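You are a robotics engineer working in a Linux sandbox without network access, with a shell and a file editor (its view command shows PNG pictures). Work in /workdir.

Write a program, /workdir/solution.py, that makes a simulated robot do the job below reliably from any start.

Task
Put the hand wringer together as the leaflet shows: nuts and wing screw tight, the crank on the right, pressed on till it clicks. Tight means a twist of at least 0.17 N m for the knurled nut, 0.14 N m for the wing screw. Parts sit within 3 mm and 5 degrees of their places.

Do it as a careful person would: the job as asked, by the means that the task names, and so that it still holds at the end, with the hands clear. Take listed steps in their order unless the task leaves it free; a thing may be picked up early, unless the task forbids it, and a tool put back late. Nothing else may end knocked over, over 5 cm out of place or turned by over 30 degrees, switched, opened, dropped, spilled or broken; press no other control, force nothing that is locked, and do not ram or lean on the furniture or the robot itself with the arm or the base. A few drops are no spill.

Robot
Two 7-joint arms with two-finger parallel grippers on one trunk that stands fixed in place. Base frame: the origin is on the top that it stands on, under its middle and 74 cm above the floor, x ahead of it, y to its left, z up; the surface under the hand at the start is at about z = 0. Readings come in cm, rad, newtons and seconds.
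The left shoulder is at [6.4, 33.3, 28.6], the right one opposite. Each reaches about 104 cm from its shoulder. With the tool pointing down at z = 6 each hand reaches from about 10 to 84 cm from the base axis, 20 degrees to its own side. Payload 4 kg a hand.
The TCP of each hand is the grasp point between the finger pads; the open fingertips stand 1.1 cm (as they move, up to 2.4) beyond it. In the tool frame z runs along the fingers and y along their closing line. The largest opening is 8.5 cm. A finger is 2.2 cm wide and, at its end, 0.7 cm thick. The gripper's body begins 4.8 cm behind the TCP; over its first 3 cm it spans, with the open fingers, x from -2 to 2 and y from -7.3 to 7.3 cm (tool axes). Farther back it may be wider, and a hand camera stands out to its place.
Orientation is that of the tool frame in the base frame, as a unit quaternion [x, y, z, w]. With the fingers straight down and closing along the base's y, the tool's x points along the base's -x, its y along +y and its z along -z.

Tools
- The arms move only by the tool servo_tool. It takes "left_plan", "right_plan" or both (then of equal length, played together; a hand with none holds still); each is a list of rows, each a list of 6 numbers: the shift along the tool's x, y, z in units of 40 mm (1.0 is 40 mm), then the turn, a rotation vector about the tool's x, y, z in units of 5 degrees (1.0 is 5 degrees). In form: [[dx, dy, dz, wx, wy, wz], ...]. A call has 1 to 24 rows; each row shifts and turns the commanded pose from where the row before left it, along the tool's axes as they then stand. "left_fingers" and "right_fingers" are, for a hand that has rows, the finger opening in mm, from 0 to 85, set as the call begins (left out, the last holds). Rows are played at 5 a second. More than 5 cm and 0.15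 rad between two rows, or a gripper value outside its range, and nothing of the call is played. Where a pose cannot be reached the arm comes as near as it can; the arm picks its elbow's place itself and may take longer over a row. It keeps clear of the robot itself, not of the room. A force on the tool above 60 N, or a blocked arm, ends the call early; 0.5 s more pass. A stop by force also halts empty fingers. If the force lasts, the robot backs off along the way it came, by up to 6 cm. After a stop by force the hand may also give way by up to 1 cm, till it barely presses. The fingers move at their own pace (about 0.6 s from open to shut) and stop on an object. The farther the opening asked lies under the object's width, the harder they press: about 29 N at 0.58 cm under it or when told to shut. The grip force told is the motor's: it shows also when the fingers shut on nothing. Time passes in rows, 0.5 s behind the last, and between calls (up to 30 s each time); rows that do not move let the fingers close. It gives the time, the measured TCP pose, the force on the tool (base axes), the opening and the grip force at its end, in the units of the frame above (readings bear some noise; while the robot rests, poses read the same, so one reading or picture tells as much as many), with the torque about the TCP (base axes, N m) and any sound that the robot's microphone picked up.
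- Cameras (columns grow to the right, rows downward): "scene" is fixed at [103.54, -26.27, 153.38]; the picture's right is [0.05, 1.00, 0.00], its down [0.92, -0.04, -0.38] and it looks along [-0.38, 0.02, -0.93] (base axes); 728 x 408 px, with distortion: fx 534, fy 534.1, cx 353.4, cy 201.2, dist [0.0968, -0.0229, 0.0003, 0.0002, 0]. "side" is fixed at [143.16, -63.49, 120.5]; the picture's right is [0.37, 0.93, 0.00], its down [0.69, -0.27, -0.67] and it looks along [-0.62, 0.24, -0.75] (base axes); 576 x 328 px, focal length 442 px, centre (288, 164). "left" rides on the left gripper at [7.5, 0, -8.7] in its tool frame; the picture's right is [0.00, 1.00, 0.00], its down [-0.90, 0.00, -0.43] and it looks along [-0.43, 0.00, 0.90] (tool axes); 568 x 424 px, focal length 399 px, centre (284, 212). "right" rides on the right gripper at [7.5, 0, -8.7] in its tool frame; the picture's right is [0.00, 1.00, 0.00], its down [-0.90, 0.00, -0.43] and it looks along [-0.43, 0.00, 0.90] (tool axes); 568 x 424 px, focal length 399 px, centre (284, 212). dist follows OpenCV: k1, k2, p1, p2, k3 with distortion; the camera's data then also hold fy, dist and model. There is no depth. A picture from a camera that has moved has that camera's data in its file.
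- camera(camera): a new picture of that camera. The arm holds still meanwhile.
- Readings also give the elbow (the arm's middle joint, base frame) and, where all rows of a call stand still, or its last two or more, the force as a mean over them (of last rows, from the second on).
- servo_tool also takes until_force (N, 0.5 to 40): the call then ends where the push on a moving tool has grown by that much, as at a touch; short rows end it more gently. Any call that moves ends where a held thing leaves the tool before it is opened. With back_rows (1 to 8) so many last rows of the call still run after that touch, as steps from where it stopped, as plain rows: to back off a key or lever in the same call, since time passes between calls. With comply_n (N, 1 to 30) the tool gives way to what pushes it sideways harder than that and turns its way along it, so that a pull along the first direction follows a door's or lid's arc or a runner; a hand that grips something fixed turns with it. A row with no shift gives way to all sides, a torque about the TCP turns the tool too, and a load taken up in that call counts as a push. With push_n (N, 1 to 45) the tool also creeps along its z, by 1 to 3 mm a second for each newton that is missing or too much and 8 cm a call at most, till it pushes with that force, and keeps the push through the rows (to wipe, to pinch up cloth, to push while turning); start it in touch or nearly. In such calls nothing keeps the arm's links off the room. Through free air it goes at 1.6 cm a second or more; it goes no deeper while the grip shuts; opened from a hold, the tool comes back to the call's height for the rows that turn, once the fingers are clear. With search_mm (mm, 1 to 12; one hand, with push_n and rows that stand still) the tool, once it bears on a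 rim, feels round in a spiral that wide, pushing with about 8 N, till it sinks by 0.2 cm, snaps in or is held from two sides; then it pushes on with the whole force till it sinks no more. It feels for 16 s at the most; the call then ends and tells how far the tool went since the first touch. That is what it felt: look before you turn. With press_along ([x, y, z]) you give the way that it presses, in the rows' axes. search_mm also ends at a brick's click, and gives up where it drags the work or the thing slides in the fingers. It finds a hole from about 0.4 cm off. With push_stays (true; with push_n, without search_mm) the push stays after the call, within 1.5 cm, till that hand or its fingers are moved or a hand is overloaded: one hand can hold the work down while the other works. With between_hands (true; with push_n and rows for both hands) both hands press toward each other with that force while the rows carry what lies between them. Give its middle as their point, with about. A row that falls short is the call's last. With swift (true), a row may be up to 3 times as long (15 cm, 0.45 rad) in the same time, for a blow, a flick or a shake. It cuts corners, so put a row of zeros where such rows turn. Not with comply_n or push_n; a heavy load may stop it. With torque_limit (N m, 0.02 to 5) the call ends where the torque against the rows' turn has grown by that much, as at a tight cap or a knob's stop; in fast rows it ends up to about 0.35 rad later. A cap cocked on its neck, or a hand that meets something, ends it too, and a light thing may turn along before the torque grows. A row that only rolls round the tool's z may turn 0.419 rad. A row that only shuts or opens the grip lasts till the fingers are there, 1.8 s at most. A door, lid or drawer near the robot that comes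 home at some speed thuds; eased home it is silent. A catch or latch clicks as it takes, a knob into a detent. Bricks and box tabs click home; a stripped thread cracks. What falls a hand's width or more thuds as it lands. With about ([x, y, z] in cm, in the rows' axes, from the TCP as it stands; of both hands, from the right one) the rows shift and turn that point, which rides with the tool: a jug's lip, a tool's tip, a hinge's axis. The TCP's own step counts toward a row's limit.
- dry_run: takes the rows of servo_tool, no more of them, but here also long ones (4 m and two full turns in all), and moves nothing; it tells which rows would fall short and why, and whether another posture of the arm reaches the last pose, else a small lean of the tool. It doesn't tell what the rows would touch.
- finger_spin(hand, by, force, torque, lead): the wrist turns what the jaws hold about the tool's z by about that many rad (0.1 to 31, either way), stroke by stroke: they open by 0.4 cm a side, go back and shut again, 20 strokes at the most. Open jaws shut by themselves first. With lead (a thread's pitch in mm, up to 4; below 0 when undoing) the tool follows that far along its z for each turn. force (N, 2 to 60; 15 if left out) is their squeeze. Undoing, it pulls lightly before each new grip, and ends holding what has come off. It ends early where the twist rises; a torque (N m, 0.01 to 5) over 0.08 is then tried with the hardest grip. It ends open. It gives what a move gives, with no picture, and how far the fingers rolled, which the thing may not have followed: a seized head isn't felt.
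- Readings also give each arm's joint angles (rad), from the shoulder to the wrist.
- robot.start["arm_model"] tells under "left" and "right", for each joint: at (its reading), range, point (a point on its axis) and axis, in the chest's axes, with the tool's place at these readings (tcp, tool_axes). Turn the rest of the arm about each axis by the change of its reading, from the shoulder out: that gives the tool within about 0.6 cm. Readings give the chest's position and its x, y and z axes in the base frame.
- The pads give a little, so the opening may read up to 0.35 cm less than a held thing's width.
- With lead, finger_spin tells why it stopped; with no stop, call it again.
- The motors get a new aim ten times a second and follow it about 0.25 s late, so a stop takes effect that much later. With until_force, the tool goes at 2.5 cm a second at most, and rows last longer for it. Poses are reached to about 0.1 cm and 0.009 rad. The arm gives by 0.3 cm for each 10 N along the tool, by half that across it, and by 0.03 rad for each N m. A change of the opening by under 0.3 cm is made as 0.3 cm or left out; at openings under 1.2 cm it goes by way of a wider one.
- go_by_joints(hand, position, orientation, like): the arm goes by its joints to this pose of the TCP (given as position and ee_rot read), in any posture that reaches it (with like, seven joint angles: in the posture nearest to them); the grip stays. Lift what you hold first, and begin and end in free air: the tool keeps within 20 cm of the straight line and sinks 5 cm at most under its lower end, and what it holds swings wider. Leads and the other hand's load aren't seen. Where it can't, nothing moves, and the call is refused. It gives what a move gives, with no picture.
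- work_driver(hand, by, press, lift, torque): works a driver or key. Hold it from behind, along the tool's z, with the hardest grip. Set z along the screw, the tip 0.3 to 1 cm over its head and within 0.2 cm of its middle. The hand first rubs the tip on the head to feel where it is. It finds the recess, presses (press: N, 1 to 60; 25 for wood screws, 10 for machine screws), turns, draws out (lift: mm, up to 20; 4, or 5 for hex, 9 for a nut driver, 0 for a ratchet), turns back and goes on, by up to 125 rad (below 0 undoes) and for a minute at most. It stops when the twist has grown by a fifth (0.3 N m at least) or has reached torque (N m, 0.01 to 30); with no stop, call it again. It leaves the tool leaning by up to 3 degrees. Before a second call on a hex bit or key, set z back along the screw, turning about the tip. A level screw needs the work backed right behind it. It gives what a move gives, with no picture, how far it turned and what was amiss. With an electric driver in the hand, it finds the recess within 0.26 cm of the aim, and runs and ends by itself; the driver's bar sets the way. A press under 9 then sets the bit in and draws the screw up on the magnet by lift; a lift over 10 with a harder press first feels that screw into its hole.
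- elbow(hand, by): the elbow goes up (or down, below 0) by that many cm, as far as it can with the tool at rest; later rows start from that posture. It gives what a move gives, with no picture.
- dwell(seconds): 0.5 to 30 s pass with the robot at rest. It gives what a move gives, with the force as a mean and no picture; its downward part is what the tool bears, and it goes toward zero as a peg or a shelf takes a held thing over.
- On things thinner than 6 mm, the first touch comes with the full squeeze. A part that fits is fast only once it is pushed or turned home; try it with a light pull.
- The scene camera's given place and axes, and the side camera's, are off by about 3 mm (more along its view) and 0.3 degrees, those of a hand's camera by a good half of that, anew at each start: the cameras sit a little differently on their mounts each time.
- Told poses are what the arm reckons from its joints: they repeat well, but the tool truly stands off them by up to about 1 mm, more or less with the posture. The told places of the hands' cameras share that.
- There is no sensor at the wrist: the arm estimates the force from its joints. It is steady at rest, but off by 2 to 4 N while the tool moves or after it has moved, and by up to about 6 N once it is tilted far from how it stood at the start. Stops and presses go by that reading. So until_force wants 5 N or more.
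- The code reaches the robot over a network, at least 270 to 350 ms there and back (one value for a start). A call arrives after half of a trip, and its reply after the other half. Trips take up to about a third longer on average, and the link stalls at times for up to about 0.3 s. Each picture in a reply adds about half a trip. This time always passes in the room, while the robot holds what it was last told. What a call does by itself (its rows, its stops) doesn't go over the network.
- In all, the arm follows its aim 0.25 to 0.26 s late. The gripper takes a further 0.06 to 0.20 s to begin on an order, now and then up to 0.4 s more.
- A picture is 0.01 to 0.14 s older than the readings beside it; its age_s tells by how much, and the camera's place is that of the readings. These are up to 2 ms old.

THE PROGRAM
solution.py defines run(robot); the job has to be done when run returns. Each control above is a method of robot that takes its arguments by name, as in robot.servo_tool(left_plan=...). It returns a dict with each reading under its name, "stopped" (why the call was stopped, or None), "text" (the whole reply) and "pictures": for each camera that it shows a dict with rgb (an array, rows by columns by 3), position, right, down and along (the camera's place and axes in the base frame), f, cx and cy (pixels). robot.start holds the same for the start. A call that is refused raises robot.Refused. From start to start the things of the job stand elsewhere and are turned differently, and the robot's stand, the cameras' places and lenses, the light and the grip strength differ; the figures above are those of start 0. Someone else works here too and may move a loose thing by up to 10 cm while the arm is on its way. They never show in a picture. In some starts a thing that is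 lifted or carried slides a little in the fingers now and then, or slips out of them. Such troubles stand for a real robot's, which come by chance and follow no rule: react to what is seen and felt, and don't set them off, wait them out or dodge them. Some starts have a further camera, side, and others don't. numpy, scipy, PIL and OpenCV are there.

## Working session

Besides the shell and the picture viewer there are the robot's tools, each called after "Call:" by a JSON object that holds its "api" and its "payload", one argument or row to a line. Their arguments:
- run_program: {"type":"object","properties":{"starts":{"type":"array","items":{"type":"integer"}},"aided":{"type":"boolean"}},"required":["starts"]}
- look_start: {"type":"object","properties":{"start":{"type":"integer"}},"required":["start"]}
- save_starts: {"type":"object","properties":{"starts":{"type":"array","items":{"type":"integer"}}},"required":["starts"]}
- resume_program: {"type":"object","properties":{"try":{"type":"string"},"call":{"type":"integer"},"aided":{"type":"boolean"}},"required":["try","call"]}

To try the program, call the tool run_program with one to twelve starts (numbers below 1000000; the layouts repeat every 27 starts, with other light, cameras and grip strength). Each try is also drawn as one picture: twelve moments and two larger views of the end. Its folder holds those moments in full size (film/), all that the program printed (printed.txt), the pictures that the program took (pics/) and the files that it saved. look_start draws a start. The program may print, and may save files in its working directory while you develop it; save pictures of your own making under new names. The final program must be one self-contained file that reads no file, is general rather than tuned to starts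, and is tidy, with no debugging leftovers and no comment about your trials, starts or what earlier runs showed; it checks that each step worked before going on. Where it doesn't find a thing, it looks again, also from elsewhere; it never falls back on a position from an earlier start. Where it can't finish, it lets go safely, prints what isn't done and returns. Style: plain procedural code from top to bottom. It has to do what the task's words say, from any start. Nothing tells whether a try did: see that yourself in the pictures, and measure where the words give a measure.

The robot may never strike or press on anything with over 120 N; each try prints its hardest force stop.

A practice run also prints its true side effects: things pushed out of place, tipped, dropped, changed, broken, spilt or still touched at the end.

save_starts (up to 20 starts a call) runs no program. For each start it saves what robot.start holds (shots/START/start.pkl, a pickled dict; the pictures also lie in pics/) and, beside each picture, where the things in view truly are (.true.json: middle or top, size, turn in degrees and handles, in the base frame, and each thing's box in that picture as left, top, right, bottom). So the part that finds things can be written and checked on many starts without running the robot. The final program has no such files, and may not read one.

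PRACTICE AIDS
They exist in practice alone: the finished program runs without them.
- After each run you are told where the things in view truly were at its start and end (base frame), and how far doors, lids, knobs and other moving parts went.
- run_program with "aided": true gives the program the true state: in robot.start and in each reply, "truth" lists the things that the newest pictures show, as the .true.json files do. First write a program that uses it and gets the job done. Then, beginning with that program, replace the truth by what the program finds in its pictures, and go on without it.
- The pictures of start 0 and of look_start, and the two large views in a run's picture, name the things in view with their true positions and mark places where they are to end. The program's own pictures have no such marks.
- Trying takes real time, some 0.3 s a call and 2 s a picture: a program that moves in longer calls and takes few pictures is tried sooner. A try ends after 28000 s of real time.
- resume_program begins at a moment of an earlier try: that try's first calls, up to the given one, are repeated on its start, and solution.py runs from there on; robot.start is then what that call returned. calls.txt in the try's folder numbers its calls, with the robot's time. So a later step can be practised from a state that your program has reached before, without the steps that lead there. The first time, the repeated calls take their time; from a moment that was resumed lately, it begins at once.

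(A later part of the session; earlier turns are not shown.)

```bash
cd /workdir; cat src/a_geometry.py src/b_parts.py
```

```text
"""Puts the hand wringer together as its leaflet shows.

Lengths are in cm and angles in degrees; a pose is a 4 x 4 matrix in the robot's base frame.
The wringer's own axes: x to its right (the crank's end), y to its back, z up from the table.
"""
import itertools
import re
from contextlib import suppress
from functools import lru_cache
from types import SimpleNamespace as Record

import cv2
import numpy as np
from scipy.spatial import ConvexHull
from scipy.spatial.transform import Rotation


class Stuck(Exception):
    """A step that cannot be done."""


class Mishap(Exception):
    """Something went otherwise than planned; the step can be tried again."""


# ---------------------------------------------------------------- poses

def unit(vectors):
    vectors = np.asarray(vectors, float)
    return vectors / (np.linalg.norm(vectors, axis=-1, keepdims=True) + 1e-12)


def pose(position=(0, 0, 0), rotation=np.eye(3)):
    T = np.eye(4)
    T[:3, :3], T[:3, 3] = rotation, position
    return T


def shift(x=0, y=0, z=0):
    return pose((x, y, z))


def turn(x=0, y=0, z=0):
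    return pose(rotation=cv2.Rodrigues(np.radians([x, y, z]))[0])


def twist(step):
    """The pose made of a shift and a rotation vector; steps_of undoes it."""
    return shift(*step[:3]) @ turn(*step[3:])


def steps_of(T):
    return np.r_[T[:3, 3], Rotation.from_matrix(T[:3, :3]).as_rotvec(degrees=True)]


def dot(a, b):
    return (a * b).sum(-1, keepdims=True)


def inv(T):
    return pose(-T[:3, :3].T @ T[:3, 3], T[:3, :3].T)


def apply(T, points):
    return np.asarray(points, float) @ T[:3, :3].T + T[:3, 3]


def apart(A, B):
    """Distance and angle between two poses."""
    step = steps_of(inv(A) @ B)
    return np.linalg.norm(step[:3]), np.linalg.norm(step[3:])


def bearing_of(vector):
    return np.degrees(np.arctan2(vector[1], vector[0]))


def aligned(axis):
    """The shortest turn that brings z onto the axis."""
    normal = np.cross((0, 0, 1), unit(axis))
    return turn(*unit(normal + (1e-9, 0, 0)) * np.degrees(np.arccos(np.clip(unit(axis)[2], -1, 1))))


DOWN = turn(x=180)


# ---------------------------------------------------------------- shapes: unions of convex solids

def box(xs, ys, zs):
    return np.array(list(itertools.product(xs, ys, zs)), float)


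def rod(profile, x=0, y=0, sides=24):
    """An upright round solid from its (radius, height) pairs."""
    angles = (np.arange(sides) + .5) * 2 * np.pi / sides
    return np.concatenate([np.c_[x + r * np.cos(angles), y + r * np.sin(angles), np.full(sides, z)]
                           for r, z in profile])


def along_x(corners):
    return corners[:, [2, 0, 1]]


def mirrored(solids, axes='xy'):
    for axis in axes:
        solids = solids + [corners * np.where(np.arange(3) == 'xy'.index(axis), -1, 1) for corners in solids]
    return solids


def depth_in(planes, points):
    """How far the points lie outside a solid; below 0 inside."""
    return (points @ planes[:, :3].T + planes[:, 3]).max(1)


def shape(solids, holes=(), spacing=.25):
    """The solids' planes, and points along their outer edges. holes: (x, y, z, radius), underneath if z is 0."""
    planes, edges = [], []
    for corners in solids:
        hull = ConvexHull(corners)
        planes.append(np.unique(hull.equations.round(5), axis=0))
        normals = hull.equations[:, :3]
        for face, neighbours in enumerate(hull.neighbors):
            for k, other in enumerate(neighbours):
                if other > face and normals[face] @ normals[other] < .9995:
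                    a, b = corners[np.delete(hull.simplices[face], k)]
                    count = max(1, round(np.linalg.norm(b - a) / spacing))
                    edges += [(a + (b - a) * (i + .5) / count, unit(b - a), normals[face], normals[other])
                              for i in range(count)]
    points, tangents, ones, others = np.array(edges).transpose(1, 0, 2)
    cosine = (ones * others).sum(1)
    outer = np.ones(len(points), bool)
    for one, other in ((ones, others), (others, ones)):
        onward = unit(one - cosine[:, None] * other)
        for probe in (points + .03 * onward - .004 * other, points + .03 * one):
            for solid in planes:
                outer &= depth_in(solid, probe) > 0
    edges = list(np.array(edges)[outer])
    for x, y, z, radius in holes:
        face = (0, 0, 1 if z else -1)
        edges += [(spoke * radius + (x, y, z), np.cross(spoke, face), face, face) for spoke in rod([(1, 0)], sides=12)]
    points, tangents, ones, others = np.array(edges).transpose(1, 0, 2)
    cosine = (ones * others).sum(1)
    corners = np.concatenate(solids)
    low, high = corners.min(0), corners.max(0)
    inner = np.random.default_rng(0).uniform(low, high, (12000, 3))
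    inner = inner[np.min([depth_in(solid, inner) for solid in planes], 0) < -.05][:80]
    return Record(planes=planes, bounds=np.array([(s.min(0), s.max(0)) for s in solids]), corners=corners,
                  middle=(low + high) / 2, radius=np.linalg.norm(high - low) / 2, low=low, high=high,
                  points=points, tangents=tangents, ones=ones, others=others, inner=inner,
                  sharp=(cosine < .8) | (cosine > .9999))


def only(form, keep):
    """A shape with just some of its edge points."""
    return Record(**{**vars(form), **{name: getattr(form, name)[keep] for name in ('points', 'tangents', 'ones', 'others', 'sharp')}})


def gap(body, others, enough=2.):
    """The least distance between a (shape, pose) and several others, told up to enough."""
    least = enough
    for other in others:
        if np.linalg.norm(apply(body[1], body[0].middle) - apply(other[1], other[0].middle)) \
                > body[0].radius + other[0].radius + least:
            continue
        for (one, A), (two, B) in ((body, other), (other, body)):
            points = apply(inv(B) @ A, one.points)
            points = points[((points > two.low - least) & (points < two.high + least)).all(1)]
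            if len(points):
                close = ((points.max(0) > two.bounds[:, 0] - least) & (points.min(0) < two.bounds[:, 1] + least))
                for k in np.flatnonzero(close.all(1)):
                    least = min(least, depth_in(two.planes[k], points).min())
    return least


def overlap(body, others):
    """The share of a body that lies inside others."""
    inside = np.zeros(len(body[0].inner), bool)
    for form, T in others:
        points = apply(inv(T) @ body[1], body[0].inner)
        for planes in form.planes if ((points > form.low) & (points < form.high)).all(1).any() else ():
            inside |= depth_in(planes, points) < 0
    return inside.mean()


def hidden(points, eye, bodies):
    """Which points the bodies hide from the eye."""
    covered = np.zeros(len(points), bool)
    for form, T in bodies:
        starts, end = apply(inv(T), points), apply(inv(T), eye)
        lengths = np.linalg.norm(end - starts, axis=1)
        rays = (end - starts) / lengths[:, None]
        middles = form.bounds.mean(1) - end
        radii = np.linalg.norm(np.ptp(form.bounds, axis=1), axis=1) / 2
        near = (middles ** 2).sum(1) - (rays @ middles.T) ** 2 < radii ** 2
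        for k in np.flatnonzero(near.any(0)):
            planes, some = form.planes[k], np.flatnonzero(near[:, k] & ~covered)
            slope = rays[some] @ planes[:, :3].T
            cut = -(starts[some] @ planes[:, :3].T + planes[:, 3] + .01) / np.where(slope == 0, 1e-9, slope)
            enters = np.where(slope < 0, cut, .08).max(1, initial=.08)
            covered[some] = enters < np.minimum(np.where(slope >= 0, cut, np.inf).min(1), lengths[some])
    return covered


# ---------------------------------------------------------------- the wringer and the robot, as shapes

POST_X, POST_TOP, STUD_Y, PIN_X, PIN_Y, PIN_TOP, ROLLER_Z = 13., 20.47, 2.25, 7.5, 6.21, 11.52, 9.75

FRAME = shape(
    [box((-15.95, 15.95), (-7.97, 7.97), (0, 4.25)), box((-15.15, 15.15), (-7.35, 7.35), (4.25, 5.48))]
    + mirrored([np.r_[box((12.03, 13.97), (1.32, 3.07), (5.4, 19.98)), box((12.03, 13.97), (1.58, 3.07), (POST_TOP,))],
                np.r_[box((12.03, 13.97), (3.07, 4.18), (5.4,)), box((12.03, 13.97), (3.07, 3.08), (8.84,))],
                box((3.04, 4.96), (3.07, 3.42), (5.4, 6.)),
                rod([(.59, 5.4), (.59, 10.14)], PIN_X, PIN_Y),
                rod([(.29, 10.14), (.29, 11.37), (.17, PIN_TOP)], PIN_X, PIN_Y, 12),
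                rod([(.72, 5.4), (.72, 5.98)], 13.5, 5.8, 6)])
    + mirrored([box((12.03, 13.97), (-1.32, 1.32), (5.4, 7.86)), box((11.18, 12.03), (-1.18, 1.18), (5.4, 6.))], 'x')
    + [rod([(.3, POST_TOP), (.3, 22.63), (.2, 22.73)], end * POST_X, end * STUD_Y, 12) for end in (1, -1)],
    spacing=.4)
LEAFLET = shape([apply(turn(x=60), box((-21, 21), (0, 30.2), (-.2, 0)))], spacing=1.)
PAN = shape([box((-10.8, 10.8), (-2.7, 2.7), (0, .2))] + mirrored([box((-10.5, 10.5), (2.69, 2.9), (0, 1.57))], 'y')
            + mirrored([box((10.79, 11), (-2.4, 2.4), (0, 1.57))], 'x')
            + mirrored([np.r_[box((10.5,), (2.69, 2.9), (0, 1.57)), box((10.79, 11), (2.4,), (0, 1.57)),
                              box((10.85,), (2.75,), (0, 1.57))]]), spacing=.3)
BEARING = shape([box((-1.45, 1.45), (-1.24, 1.24), (0, 1.4))]
                + mirrored([np.r_[box((-1.45, 1.45), (.55, 1.24), (1.4,)), box((-1.45, 1.45), (.7, 1.24), (5.65,))]], 'y')
                + mirrored([box((1.07, 1.45), (1.24, 1.79), (0, 5.65))]), spacing=.2)
ROLLER_SOLIDS = [along_x(rod([(1.7, -11.36), (1.8, -11.26), (1.8, 11.26), (1.7, 11.36)], sides=32)),
                 along_x(rod([(.49, -14.75), (.49, 14.75)], sides=16))]
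SHORT_ROLLER = shape(ROLLER_SOLIDS, spacing=.4)
LONG_ROLLER = shape(ROLLER_SOLIDS + [along_x(rod([(.73, 14.68), (.73, 15.)], sides=16)),
                                     along_x(rod([(.49, 15.), (.49, 16.73)], sides=16))], spacing=.4)
BLOCK = shape([box((-1.45, 1.45), (-1.24, 1.24), (0, 1.78)), rod([(.35, 1.78), (.35, 2.88), (.25, 3.)], sides=16)]
              + mirrored([box((1.07, 1.45), (1.24, 1.79), (0, 1.78))]), spacing=.2)
SPRING = shape([rod([(.72, 0), (.82, .2), (.82, 2.), (.72, 2.2)])], [(0, 0, 0, .58), (0, 0, 2.2, .58)], spacing=.2)
BAR = shape([box((-14.47, 14.47), (-1.14, 1.14), (0, .9)), box((-11.9, 11.9), (-1.66, 1.66), (.22, .68)),
             rod([(.25, .9), (.25, 1.5)], sides=12)])
PAD = shape([rod([(1.18, 0), (1.18, .9), (1.06, 1.)])], [(0, 0, 0, .3)], spacing=.2)
TOP_BAR = shape([box((-9.55, 9.55), (-1.65, 1.65), (0, 1.15)), rod([(1.15, 1.15), (1.15, 2.)])]
                + mirrored([np.r_[box((9.55,), (-1.65, 1.65), (0, 1.15)), box((11.5, 14.52), (-3.09, 3.09), (0, 1.15))]], 'x'),
                [(0, 0, 2., .43), (POST_X, STUD_Y, 1.15, .34), (-POST_X, -STUD_Y, 1.15, .34)])
NUT = shape([rod([(.85, 0), (.85, .5)]), rod([(1.14, .5), (1.23, .59), (1.23, 1.51), (1.14, 1.6)])],
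            [(0, 0, 0, .33), (0, 0, 1.6, .33)], spacing=.2)
BALL = rod([(np.cos(angle), np.sin(angle)) for angle in np.radians(range(-75, 76, 30))], sides=12)
WING_SCREW = shape([rod([(.86, 0), (.86, 2.28), (.76, 2.38)]), rod([(.4, -2.8), (.4, 0)], sides=12),
                    (box((-1.87, 1.87), (-.28, .28), (1.14, 1.97))[:, None] + .3 * BALL).reshape(-1, 3)], spacing=.2)
HOLDER = shape([box((-1.18, 1.18), (-1.18, 1.18), (0, 3.15))])
BOARD = shape([box((-10, 10), (-2.6, 2.6), (0, 1.1))], [(PIN_X, 0, 1.1, .34), (-PIN_X, 0, 1.1, .34)])
CRANK = shape([along_x(rod([(.98, 0), (.98, 2.61)])), box((2., 2.58), (0, 7.55), (-.6, .6)),
               along_x(rod([(.76, 2.58), (.98, 5.), (.96, 7.25), (.7, 7.5)], 6.81))], spacing=.2)
CRANK.inner = np.r_[box((.5, 1.3, 2.1), (-.5, 0, .5), (0,)), box((2.3,), np.arange(1, 6, .33), (.2,))]
CRADLE = shape([box((-10, 10), (-2.5, 2.5), (0, .4))] + mirrored([box((8.2, 9.4), (1, 2.4), (.4, 1.5))]), spacing=.5)

HANDS = ('right', 'left')
OPEN, UPPER_ARM, FOREARM, WRIST = 8.5, 42.1, 31.4, 31.
CAMERA = pose((7.5, 0, -8.7), Rotation.from_matrix([[0, -.9026, -.4304], [1, 0, 0], [0, -.4304, .9026]]).as_matrix())
POLE = shift(-.3, 0, 11) @ turn(y=-14.7)
TRUNK = shape([rod([(4.6, 0), (4.6, 3), (3.4, 10)], sides=12), apply(POLE, box((-9, 5.5), (-2.7, 2.7), (-2.5, 0))),
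               apply(POLE, rod([(2.4, 0), (2.4, 80)], sides=12))], spacing=1.)
LIMB = shape([rod([(2.5, -4.6), (4.8, -2), (4.8, 14), (2.5, 16.6)], sides=10)], spacing=2.)


def tips_of(opening):
    """How far the fingertips stand beyond the TCP."""
    return np.sqrt(5.75 ** 2 - (opening / 2 - .57) ** 2) - 3.32


def finger(inner, outer, tip, half=1.1):
    angles = np.radians([0, 22.5, 45, 67.5, 90])
    outline = [(half, tip - 3.73)] + list(zip(half - .48 + .48 * np.cos(angles), tip - .48 + .48 * np.sin(angles)))
    return np.concatenate([box((-x, x), (inner, outer), (z,)) for x, z in outline])


@lru_cache(None)
def hand_shape(millimetres):
    """The gripper at this opening, with its camera and the wrist, in the tool frame."""
    y, tip = millimetres / 20, tips_of(millimetres / 10)
    pivot = tip - 4.43

    def link(half, *joints):
        return np.concatenate([along_x(rod([(.6, -half), (.6, half)], *joint, sides=8)) for joint in joints])

    return shape(mirrored([finger(y, y + .68, tip),
                           np.r_[box((-.8, .8), (y + .6,), (tip - .4,)), box((-.8, .8), (y + .6, y + 1.35), (tip - 1.6, pivot))],
                           link(1.95, (y + .75, pivot), (1.27, -7.75)),
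                           link(1.4, (y + .75, pivot), (y + 2.65, pivot - .4), (6.3, -6.2 - .62 * y), (3.1, -8.4))], 'y')
                 + [np.r_[box((-2, 2), (-2, 2), (-4.8,)), box((-2, 2), (-4.2, 4.2), (-7.8,))],
                    rod([(4.2, -7.8), (4.8, -14), (4.8, -36)], sides=12), box((-5.5, -3), (-2, 2), (-8.3, -12.2)),
                    box((3, 10), (-1.4, 1.4), (-9.4, -12)), box((8, 10), (-1.4, 1.4), (-8.2, -9.4)),
                    box((3.3, 8.2), (-4.7, 4.7), (-13.3, -17))], spacing=.5)


def hand_at(opening, T):
    return hand_shape(round(min(opening, OPEN) * 10)), T


def resting(form, x=0, y=0, z=0):
    """A shape turned so, on the table."""
    return shift(z=-apply(turn(x, y, z), form.corners)[:, 2].min()) @ turn(x, y, z)


def grips(width, place, rolls=(0, 180), slides=(0,), leans=(0, 12, -12, 24, -24, 36, -36), bite=.6, cost=0., axes=np.eye(4)):
    """Ways to hold a part for its seat: tool poses in its axes, with the fingertips bite beyond the place."""
    return [Record(width=width, cost=cost + abs(lean) / 12 + abs(slide), seats=True,
                   T=shift(*place) @ axes @ turn(z=roll) @ shift(slide) @ turn(y=lean) @ DOWN @ shift(z=bite - tips_of(width)))
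            for slide in slides for roll in rolls for lean in leans]


def tipping_grips(form, width, place, rolls=(0, 180)):
    """Ways to hold a part from all round, with the fingertips clear of each side on which it may lie."""
    holds = []
    for roll, lean in itertools.product(rolls, range(-180, 180, 15)):
        corners = apply(turn(z=-roll) @ shift(*-np.array(place)), form.corners)
        T = turn(y=lean) @ DOWN @ shift(z=.6 - tips_of(width))
        tips = apply(T, finger(0, 0, tips_of(width)))
        back = np.where(T[:3, 2] > .45, np.minimum(corners.max(0) - .18 - tips.max(0), 0),
                        np.where(T[:3, 2] < -.45, np.maximum(corners.min(0) + .18 - tips.min(0), 0), 0))
        holds.append(Record(width=width, cost=4., seats=False, T=shift(*place) @ turn(z=roll) @ pose(back) @ T))
    return holds


def pinches(width, way, xs=(0,), ys=(0,), zs=(0,)):
    """Places where the fingers can close on a part that way."""
    return [(width, place, np.array(way)) for place in box(xs, ys, zs)]


def round_pinches(width, axis, **places):
    return [pinch for angle in range(0, 180, 15) for pinch in pinches(width, (aligned(axis) @ turn(z=angle))[:3, 0], **places)]


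def kind(form, colour, holds=(), pinches=(), turns=2, ready=(np.eye(4),), sides=({},), twin=None, mark=None):
    """turns: how often it looks the same in a turn (0: always); ready: how it is laid out at first; sides: how it can
    lie on the table; twin: a turn that leaves its outline the same; mark: the edges that tell it from its twin."""
    if twin is not None and mark is None:
        holds = holds + [Record(**{**vars(hold), 'T': twin @ hold.T}) for hold in holds if hold.seats]
    return Record(form=form, colour=colour, holds=holds, pinches=pinches, turns=turns, ready=ready, twin=twin,
                  mark=None if mark is None else only(form, mark), rests=[resting(form, **angles) for angles in sides],
                  poses=np.array([hold.T for hold in holds]), long=bool(holds) and form.radius > 8)


def round_kind(form, colour, width, height, **options):
    holds = grips(width, (0, 0, height), ALL_ROUND, (0, .45, -.45)) + tipping_grips(form, width, form.middle, ALL_ROUND)
    places = round_pinches(width, Z, zs=[form.middle[2]]) + pinches(form.high[2], Z, zs=[form.middle[2]])
    return kind(form, colour, holds, places, 0, **{'sides': ({}, dict(y=90)), **options})


def slide_kind(form, colour, height, aside, middle, heights):
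    holds = (grips(2.9, (0, 0, height), ACROSS) + grips(3.58, (0, 0, aside), slides=(1, -1), cost=2)
             + tipping_grips(form, 2.9, (0, 0, middle), ACROSS) + tipping_grips(form, 3.58, (0, 0, middle)))
    places = (pinches(2.9, X, zs=heights) + pinches(3.58, Y, (-1.1, 1.1), zs=heights)
              + pinches(form.high[2], Z, zs=[form.middle[2]]))
    return kind(form, colour, holds, places, sides=({}, dict(x=90), dict(y=90), dict(x=180)))


X, Y, Z = np.eye(3)
ACROSS, ALL_ROUND, ALONG = (90, 270), range(0, 360, 15), np.arange(-8.4, 8.5, 2.8)
KINDS = {
    'frame': kind(FRAME, 'green'),
    'leaflet': kind(LEAFLET, 'print', turns=1, ready=[shift(z=.6)]),
    'cradle': kind(CRADLE, 'black'),
    'holder': kind(HOLDER, 'black'),
    'top bar': kind(TOP_BAR, 'green', grips(3.3, (0, 0, .85)),
                    pinches(3.3, Y, ALONG, zs=[.6]) + pinches(1.15, Z, (-3, 3), zs=[.58])),
    'feed board': kind(BOARD, 'wood', grips(5.2, (0, 0, .85)),
                       pinches(5.2, Y, ALONG, zs=[.55]) + pinches(1.1, Z, (-3, 0, 3), (-1.5, 1.5), [.55])),
    'long roller': kind(LONG_ROLLER, 'pale', grips(3.6, (0, 0, 0), bite=1.1), round_pinches(3.6, X, xs=ALONG), 1,
                        [shift(z=2.2)], twin=turn(z=180), mark=LONG_ROLLER.points[:, 0] > 14.6),
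    'short roller': kind(SHORT_ROLLER, 'pale', grips(3.6, (0, 0, 0), slides=(0, 1.3, -1.3), bite=1.1),
                         round_pinches(3.6, X, xs=ALONG), ready=[shift(z=2.2)]),
    'drip pan': kind(PAN, 'pale', grips(5.8, (0, 0, 1.)),
                     pinches(5.8, Y, ALONG, zs=[.8]) + pinches(.2, Y, ALONG, (-2.8, 2.8), [1.])),
    'pressure bar': kind(BAR, 'pale', grips(3.35, (0, 0, .8)),
                         pinches(3.35, Y, ALONG, zs=[.45]) + pinches(.9, Z, (-2.2, 2.2), zs=[.45])),
    'crank': kind(CRANK, 'green', [hold for y in (3., 3.8) for hold in grips(
        .58, (2.29, y, 0), leans=(0, 14, -14, 22, -22), bite=.35, cost=y / 3, axes=turn(x=180) @ turn(z=90))],
        pinches(.58, X, [2.29], (2.6, 4.2)) + pinches(1.2, Z, [2.29], [3.4]) + round_pinches(1.96, X, xs=[1.])
        + round_pinches(1.95, X, xs=[5.8], ys=[6.81]), 1, [resting(CRANK), resting(CRANK, x=180)], (dict(x=180),)),
    'pressure block': slide_kind(BLOCK, 'red', 1.1, 1.1, .9, [.9]),
    'spring': round_kind(SPRING, 'blue', 1.7, 1.6, twin=shift(z=2.2) @ turn(x=180)),
    'thrust pad': round_kind(PAD, 'orange', 2.35, .85, twin=shift(z=1) @ turn(x=180),
                             mark=np.linalg.norm(PAD.points, axis=1) < .5),
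    'knurled nut': round_kind(NUT, 'brass', 2.46, 1.1, sides=({}, dict(y=90), dict(x=180))),
    'bearing block': slide_kind(BEARING, 'black', 4.95, 4.5, 2.8, (.9, 2.8, 4.7)),
    'wing screw': kind(WING_SCREW, 'black', grips(1.72, (0, 0, 1.5))
                       + grips(4.4, (0, 0, 1.7), ACROSS, leans=range(-48, 49, 12), cost=1),
                       pinches(1.72, Y, zs=[1.2]) + pinches(4.35, X, zs=[1.55]) + round_pinches(.8, Z, zs=[-1.5]),
                       2, [shift(z=3.15)], (dict(x=90),)),
}
PAIRS = ('feed board', 'pressure block', 'spring', 'knurled nut', 'bearing block')
STANDS = {'long roller': 'cradle', 'short roller': 'cradle', 'wing screw': 'holder'}
```

```bash
cd /workdir; cat src/c_seeing.py
```

```text
# ---------------------------------------------------------------- finding shapes in pictures

# hue from and to (degrees), least and most saturation, least and most brightness (the table's is 1)
COLOURS = {'green': (95, 175, .14, 1, .1, 2), 'red': (345, 374, .33, 1, .15, 2), 'blue': (195, 240, .2, 1, .1, 2),
           'orange': (14, 36, .3, 1, .3, 2), 'brass': (30, 62, .38, 1, .15, 2), 'wood': (22, 56, .17, .75, .4, 2),
           'black': (0, 360, 0, .25, 0, .56), 'pale': (0, 360, 0, .22, .45, 9)}


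def view_of(shot, bodies):
    """A picture without its distortion, its camera, and the bodies of the robot that stand in it."""
    rgb, focal, centre = shot['rgb'], shot['f'], np.array([shot['cx'], shot['cy']]) - .5
    if 'dist' in shot:
        lens = np.array([[focal, 0, centre[0]], [0, shot.get('fy', focal), centre[1]], [0, 0, 1]])
        grid = cv2.initUndistortRectifyMap(lens, np.array(shot['dist']), None, np.c_[lens[:, 0], (0, focal, 0), lens[:, 2]],
                                           rgb.shape[1::-1], cv2.CV_32FC1)
        rgb = cv2.remap(rgb, *grid, cv2.INTER_CUBIC, borderMode=cv2.BORDER_REPLICATE)
    image = cv2.GaussianBlur(rgb.astype(np.float32), (0, 0), .7)
    pixels = image[::3, ::3].reshape(-1, 3)
    grey = pixels[(np.ptp(pixels, axis=1) < .25 * pixels.max(1)) & (pixels.max(1) > 70)]
    white = np.median(grey, 0) if len(grey) > 200 else np.full(3, 180.)
    change = np.hypot(*[np.linalg.norm(np.gradient(image, axis=axis), axis=2) for axis in (0, 1)])
    axes = Rotation.from_matrix(np.array([shot['right'], shot['down'], shot['along']]).T).as_matrix()
    hsv = cv2.cvtColor(image / np.float32(white), cv2.COLOR_RGB2HSV)
    grain = max(2., 2 * np.median(change[image.min(2) < 245]))
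    corners = cv2.cornerMinEigenVal(hsv[..., 2], 3) > .0003
    window = (int(8 * focal / max(shot['position'][2], 20)),) * 2
    printed = cv2.blur(np.float32(corners & (hsv[..., 1] < .3) & (hsv[..., 2] > .6)), window) > .17
    return Record(image=image, hsv=hsv, grain=grain, printed=printed, focal=focal, centre=centre,
                  size=np.array(rgb.shape[1::-1]), T=pose(shot['position'], axes), bodies=bodies)


def project(view, points):
    seen = apply(inv(view.T), points)
    return seen[:, :2] / np.maximum(seen[:, 2:], .1) * view.focal + view.centre


def on_level(view, pixels, z):
    rays = np.c_[(pixels - view.centre) / view.focal, np.ones(len(pixels))] @ view.T[:3, :3].T
    return view.T[:3, 3] + rays * (z - view.T[2, 3]) / np.minimum(rays[:, 2:], -.05)


def in_sight(view, points, others=()):
    pixels = project(view, points)
    seen = ((pixels > 4) & (pixels < view.size - 5)).all(1)
    seen[seen] = ~hidden(points[seen], view.T[:3, 3], view.bodies + list(others))
    return seen


def coloured(view, colour, pixels):
    columns, rows = np.round(pixels).astype(int).T
    if colour == 'print':
        return view.printed[rows, columns]
    first, last, *limits = COLOURS[colour]
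    hue, saturation, value = view.hsv[rows, columns].T
    return (((hue - first) % 360 <= last - first) & (saturation >= limits[0]) & (saturation <= limits[1])
            & (value >= limits[2]) & (value <= limits[3]))


def facing(form, eye):
    """The edge points that make an outline or a sharp edge toward the eye."""
    one, other = ((eye - form.points) * form.ones).sum(1), ((eye - form.points) * form.others).sum(1)
    return np.flatnonzero((one * other < 0) | (form.sharp & (one > 0) & (other > 0)))


def outline(view, form, T, others):
    some = facing(form, apply(inv(T), view.T[:3, 3]))
    return some[in_sight(view, apply(T, form.points[some]), [(form, T)] + list(others))]


def nearest_edges(view, form, T, some, reach):
    """For each edge point: the way across its edge in the picture, how far off an edge shows, and how clearly."""
    pixels = project(view, apply(T, form.points[some]))
    along = unit(project(view, apply(T, form.points[some] + .01 * form.tangents[some])) - pixels)
    across = np.c_[along[:, 1], -along[:, 0]]
    steps = np.arange(-np.ceil(reach) - 1, np.ceil(reach) + 1.1, .5)
    lines = [cv2.remap(view.image, np.float32((pixels + side * along)[:, None] + steps[:, None] * across[:, None]),
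                       None, cv2.INTER_LINEAR, borderMode=cv2.BORDER_REPLICATE) for side in (-1.5, 0, 1.5)]
    change = np.linalg.norm(sum(lines)[:, 2:] - sum(lines)[:, :-2], axis=2) / 3
    askew = np.linalg.norm(lines[2] - lines[0], axis=2)[:, 2:-2] / 3
    before, peak, after, steps = change[:, :-2], change[:, 1:-1], change[:, 2:], steps[2:-2]
    clear = np.where((peak > before) & (peak >= after) & (peak > view.grain) & (askew < .6 * peak), peak, 0)
    best = np.arange(len(some)), (clear / (clear + 12) * np.exp(-.5 * (steps / reach) ** 2)).argmax(1)
    offsets = steps[best[1]] + .25 * (before - after)[best] / np.minimum((before + after - 2 * peak)[best], -1e-6)
    return across, np.where(clear[best] > 0, offsets, 0), clear[best] / (clear[best] + 8)


def pixels_per_cm(view, form, T):
    return view.focal / np.linalg.norm(apply(T, form.middle) - view.T[:3, 3])


def fit(form, T, views, slack, others=(), reach=.5, pivot=None):
    """Moves a shape onto its edges in the views. slack: how far it may be off along and about the pivot's axes."""
    pivot = T if pivot is None else pivot
    stiffness, step = np.diag(1 / np.maximum(slack, 1e-3) ** 2), np.zeros(6)

    def placed(change):
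        return pivot @ twist(change) @ inv(pivot) @ T

    for stage, share in enumerate((1, .7, .45, .25, .12, 0)):
        if stage % 3 == 0:
            outlines = [(view, outline(view, form, placed(step), others)) for view in views]
        rows = []
        for view, some in outlines:
            if len(some) > 3:
                span = max(1.5, share * reach * pixels_per_cm(view, form, T))
                across, offsets, weights = nearest_edges(view, form, placed(step), some, span)
                at = np.array([(project(view, apply(placed(step + nudge), form.points[some])) * across).sum(1)
                               for nudge in np.r_[np.zeros((1, 6)), np.eye(6) * .01]])
                rows.append(np.c_[(at[1:] - at[0]).T / .01, offsets, weights * min(1, 9 / np.sqrt(len(some))),
                                  np.full(len(some), span)])
        if not rows:
            break
        slopes, (offsets, weights, spans) = np.concatenate(rows)[:, :6], np.concatenate(rows)[:, 6:].T
        change = np.zeros(6)
        for width in (1, .5, .3):
            trusted = slopes.T * (weights ** 2 / (1 + ((offsets - slopes @ change) / (width * spans)) ** 2))
            change = np.linalg.solve(trusted @ slopes + stiffness, trusted @ offsets - stiffness @ step)
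        step = step + change
    return placed(step)


def support(form, T, views, others=(), colour=None, across=(0, 0, 0)):
    """How well the views bear a shape out, from 0 to 1, and how much of its outline they have in sight.

    With across, edges that run that way do not count."""
    found, tinted, in_view = [], [], 0.
    for view in views:
        some = outline(view, form, T, others)
        if len(some) > 3:
            span = 1 + .03 * pixels_per_cm(view, form, T)
            _, offsets, weights = nearest_edges(view, form, T, some, span)
            found += list(((weights > 0) & (np.abs(offsets) < span))[np.abs(form.tangents[some] @ (across @ T[:3, :3])) < .7])
            in_view = max(in_view, len(some) / len(facing(form, apply(inv(T), view.T[:3, 3]))))
            if colour:
                points = apply(T, form.inner)
                tinted += list(coloured(view, colour, project(view, points[in_sight(view, points, others)])))
    if not found:
        return 0., 0.
    return np.mean(found) * (min(1., np.mean(tinted) / .75) if len(tinted) > 5 else 1.), in_view


def edge_pixels(view):
    """The edges of a picture: pixels, and the way they run."""
    slopes = [np.int16(cv2.Sobel(view.image, cv2.CV_32F, *order)) for order in ((1, 0), (0, 1))]
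    rows, columns = np.nonzero(cv2.Canny(*slopes, 5 * view.grain, 8 * view.grain, L2gradient=True))
    dx, dy = (slope[rows, columns].astype(float) for slope in slopes)
    channel = np.arange(len(rows)), (dx ** 2 + dy ** 2).argmax(1)
    return np.c_[columns, rows].astype(float), unit(np.c_[-dy[channel], dx[channel]])


def candidates(sort, rest, views, centre, span, others, count):
    """The likeliest poses of a shape that rests so, within span of the centre, by its level edges and its colour."""
    form = sort.form
    cell = float(np.clip(form.radius / 20, .16, .35))
    some = facing(form, apply(inv(rest), (0, 0, 1000)))
    some = some[~hidden(form.points[some], apply(inv(rest), (0, 0, 1000)), [(form, np.eye(4))])]
    tangents = form.tangents[some] @ rest[:3, :3].T
    level = np.random.default_rng(0).permutation(np.flatnonzero(np.abs(tangents[:, 2]) < .3))[:90]
    edges, ways = apply(rest, form.points[some][level]), bearing_of(tangents[level].T)
    inner = apply(rest, form.inner[:0 if sort.colour == 'pale' else 24])
    points, layer = np.r_[edges, inner], max(1.5, form.radius / 6)
    heights = np.r_[np.round(edges[:, 2] * 2) / 2, np.round(inner[:, 2] / layer) * layer]
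    border = int(np.linalg.norm(points[:, :2], axis=1).max() / cell) + 2
    inside = 2 * int(span / cell) + 1
    size, corner = inside + 2 * border, np.array(centre[:2]) - (inside // 2 + border) * cell
    grid = corner + cell * np.indices((size, size)).reshape(2, -1).T
    coarse = corner + 4 * cell * (np.indices((size // 4 + 1,) * 2).reshape(2, -1).T + .5)
    maps = {}
    for z in set(heights):
        hits, looks = np.zeros((13, size, size), np.uint8), np.zeros((size, size), np.uint8)
        for view in views:
            seen = in_sight(view, np.c_[coarse, np.full(len(coarse), z)], others).reshape(size // 4 + 1, -1)
            seen = seen.repeat(4, 0).repeat(4, 1)[:size, :size]
            looks += seen
            if z in heights[:len(edges)]:
                if not hasattr(view, 'edges'):
                    view.edges = edge_pixels(view)
                spots = on_level(view, view.edges[0], z)
                runs = bearing_of((on_level(view, view.edges[0] + view.edges[1], z) - spots).T) / 15
                i, j = np.round((spots[:, :2] - corner) / cell).astype(int).T
                keep = (i >= 0) & (j >= 0) & (i < size) & (j < size)
                marks = np.zeros((12, size, size), np.uint8)
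                for side in (-.5, .5):
                    marks[np.round(runs[keep] + side).astype(int) % 12, i[keep], j[keep]] = 1
                hits[:12] += np.array([cv2.dilate(mark, np.ones((3, 3))) for mark in marks]) * seen
            if z in heights[len(edges):]:
                pixels = project(view, np.c_[grid[seen.ravel()], np.full(seen.sum(), z)])
                hits[12][seen] += coloured(view, sort.colour, np.clip(pixels, 0, view.size - 1))
        maps[z] = np.uint8((hits + np.float32(.1)) / (looks + np.float32(.3)) * 40)
    turns = sort.turns if rest[2, 2] > .99 else 1
    yaws = np.arange(0, 360 / turns, np.degrees(1.5 / (border - 2))) if turns else [0.]
    best, best_yaw = np.zeros((inside, inside), np.uint16), np.zeros((inside, inside))
    for yaw in yaws:
        score = np.zeros((inside, inside), np.uint16)
        cues = np.r_[np.round((ways + yaw) / 15).astype(int) % 12, np.full(len(inner), 12)]
        cells = np.round(apply(turn(z=yaw), points)[:, :2] / cell).astype(int) + border
        for (i, j), z, cue in zip(cells, heights, cues):
            score += maps[z][cue, i:i + inside, j:j + inside] * np.uint8(3 if cue == 12 else 1)
        best_yaw[score > best] = yaw
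        best = np.maximum(best, score)
    poses = []
    for _ in range(count):
        i, j = np.unravel_index(best.argmax(), best.shape)
        poses.append(shift(*(corner + cell * (np.array([i, j]) + border))) @ turn(z=best_yaw[i, j]) @ rest)
        clear = int(min(1.5, form.radius) / cell)
        best[max(0, i - clear):i + clear + 1, max(0, j - clear):j + clear + 1] = 0
    return poses


ON_TABLE = (1, 1, .02, .1, .1, 15)


def judged(sort, T, views, others):
    """A find's support, how much of it is in sight, and its pose. Long edges are common, so its ends have to show too."""
    score, in_view = support(sort.form, T, views, others, sort.colour)
    if sort.long and in_view > .6:
        score = min(score, support(sort.form, T, views, others, across=T[:3, 0])[0] + .3)
    return score, in_view, T


def settled(sort, T, views, others, reach=.5, slack=ON_TABLE):
    """A resting shape, fitted to the views and judged."""
    return judged(sort, fit(sort.form, T, views, slack, others, reach, pose(apply(T, sort.form.middle))), views, others)


def all_pixels(view, stride=1):
    return np.indices(view.size[::-1])[::-1, ::stride, ::stride].transpose(1, 2, 0)


def patches(view, colour, known, others):
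    """Where the view shows patches of a colour, apart from the known bodies: on the table or on the others."""
    grid, eye = all_pixels(view, 2), view.T[:3, 3]
    mask = np.uint8(coloured(view, colour, grid.reshape(-1, 2))).reshape(grid.shape[:2])
    cell = 2 * eye[2] / view.focal
    kernel = np.ones((int(.5 / cell) + 1,) * 2, np.uint8)
    mask = cv2.morphologyEx(mask, cv2.MORPH_CLOSE, kernel)
    mask[mask > 0] = ~hidden(on_level(view, grid[mask > 0], 0), eye, view.bodies + known)
    _, _, sizes, centres = cv2.connectedComponentsWithStats(cv2.morphologyEx(mask, cv2.MORPH_OPEN, kernel))
    spots = []
    for area, centre in zip(sizes[1:, 4] * cell ** 2, centres[1:]):
        if .7 < area < 90:
            ray = np.linspace(eye, on_level(view, 2 * centre[None], 0)[0], 200)[1:]
            spots.append(ray[~hidden(ray, eye, others)][-1] + 1.2 * unit(ray[0] - ray[1]))
    return spots


def cue_maps(view, colour, point, others):
    """How far each pixel is from an edge, for eight ways that it may run, and from the colour; and whether
    something hides what lies there as deep in the picture as the point."""
    (pixels, runs), (breadth, height), coarse = edge_pixels(view), view.size, all_pixels(view, 4)
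    marks, (columns, rows) = np.ones((9, height, breadth), np.uint8), np.int32(pixels.T)
    for side in (-.5, .5):
        marks[np.round(bearing_of(runs.T) / 22.5 + side).astype(int) % 8, rows, columns] = 0
    marks[8] = ~coloured(view, colour, all_pixels(view).reshape(-1, 2)).reshape(height, breadth)
    rays = np.insert((coarse.reshape(-1, 2) - view.centre) / view.focal, 2, 1, axis=1)
    covered = hidden(apply(view.T, rays * apply(inv(view.T), point)[2]), view.T[:3, 3], view.bodies + others)
    covered = covered.reshape(coarse.shape[:2]).repeat(4, 0).repeat(4, 1)[:height, :breadth]
    covered[[0, -1]], covered[:, [0, -1]] = True, True
    return np.array([cv2.distanceTransform(mark, cv2.DIST_L2, 3) for mark in marks]), covered


def likeness(form, some, axes, middles, view, maps, blur):
    """For many poses of a shape at once: how near these points of its edges come to edges and to its colour."""
    offsets, eyes = form.points[some] - form.middle, ((view.T[:3, 3] - middles)[:, None] @ axes)[:, 0]
    one, other = (eyes @ faces[some].T - dot(offsets, faces[some]).T for faces in (form.ones, form.others))
    shown = (one * other < 0) | (form.sharp[some] & (one > 0) & (other > 0))
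    to_camera = axes.transpose(0, 2, 1) @ view.T[:3, :3]
    seen, runs = (offsets - eyes[:, None]) @ to_camera, form.tangents[some] @ to_camera
    flat = seen[..., :2] / seen[..., 2:]
    columns, rows = np.clip(flat * view.focal + view.centre + .5, 0, view.size - 1).astype(int).transpose(2, 0, 1)
    way = np.round(bearing_of((runs[..., :2] - flat * runs[..., 2:]).T).T / 22.5).astype(int) % 8
    edge, tint = (1 / (1 + (maps[0][cue, rows, columns] * seen[..., 2] / view.focal / blur) ** 2) for cue in (way, 8))
    edge, tint = np.where(maps[1][rows, columns], .4, (edge, tint))
    return ((edge * shown).sum(1) / (shown.sum(1) + 1) + .3) * tint.mean(1)


def tumbled(sort, T, views, others, spread=.6):
    """A part near T that may lie askew, a small one any way up: fitted to the views by breeding poses, and judged."""
    form, chance, middle = sort.form, np.random.default_rng(0), apply(T, sort.form.middle)
    maps = [cue_maps(view, sort.colour, middle, others) for view in views]
    ends_first = np.argsort(chance.uniform(size=len(form.points)) * (.4 + sort.long * np.abs(form.tangents[:, 0])))
    some, count = ends_first[:max(120, len(form.points) // 6)], 1500
    levers = np.sqrt(form.radius ** 2 - (form.high - form.middle) ** 2) + .3
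    angles = min(spread, 1.5) * 3 / levers if sort.long else 9
    axes = T[:3, :3] @ Rotation.from_rotvec(chance.normal(size=(count, 3)) * angles).as_matrix()
    middles, best = middle + chance.normal(size=(count, 3)) * spread, []
    for blur in np.geomspace(.6 + spread / 3, .08, 16):
        family, count = 1 + 1600 // count, int(count * .72)
        strides = chance.normal(size=(len(axes), family, 6)) * chance.uniform(0, blur, (len(axes), family, 1))
        strides[:, 0] = 0
        middles = (middles[:, None] + strides[..., :3]).reshape(-1, 3)
        axes = axes.repeat(family, 0) @ Rotation.from_rotvec(strides[..., 3:].reshape(-1, 3) * 1.5 / levers).as_matrix()
        scores = sum(likeness(form, some, axes, middles, view, cues, blur) for view, cues in zip(views, maps))
        scores -= np.maximum(-(axes[:, 2] @ (form.points[some] - form.middle).T).min(1) - middles[:, 2], 0)
        scores -= sort.long * (axes[:, 2, 2] < -.3)
        heirs = scores.reshape(-1, family).argmax(1) + np.arange(0, len(scores), family)
        heirs = heirs[np.argsort(-scores[heirs])[:count]]
        axes, middles = axes[heirs], middles[heirs]
    starts = [pose(middle, rotation) for rotation, middle in zip(axes, middles)]
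    for _ in range(3 if sort.long and spread < 1 else 1):
        best += [judged(sort, fit(form, T @ pose(-form.middle), views, (.25, .25, .25, 6, 4, 4), others, .2 + sort.long / 8, T),
                        views, others) for T in starts]
        best = [max(best, key=lambda one: one[0] - sort.long * min(.1, np.arccos(np.clip(one[2][2, 2], -1, 1)) / 6))]
        starts = [shift(z=z) @ best[0][2] @ pose(form.middle) @ turn(x=roll) for roll in range(-24, 25, 12) for z in (-.5, 0, .5)]
    return best[0]
```

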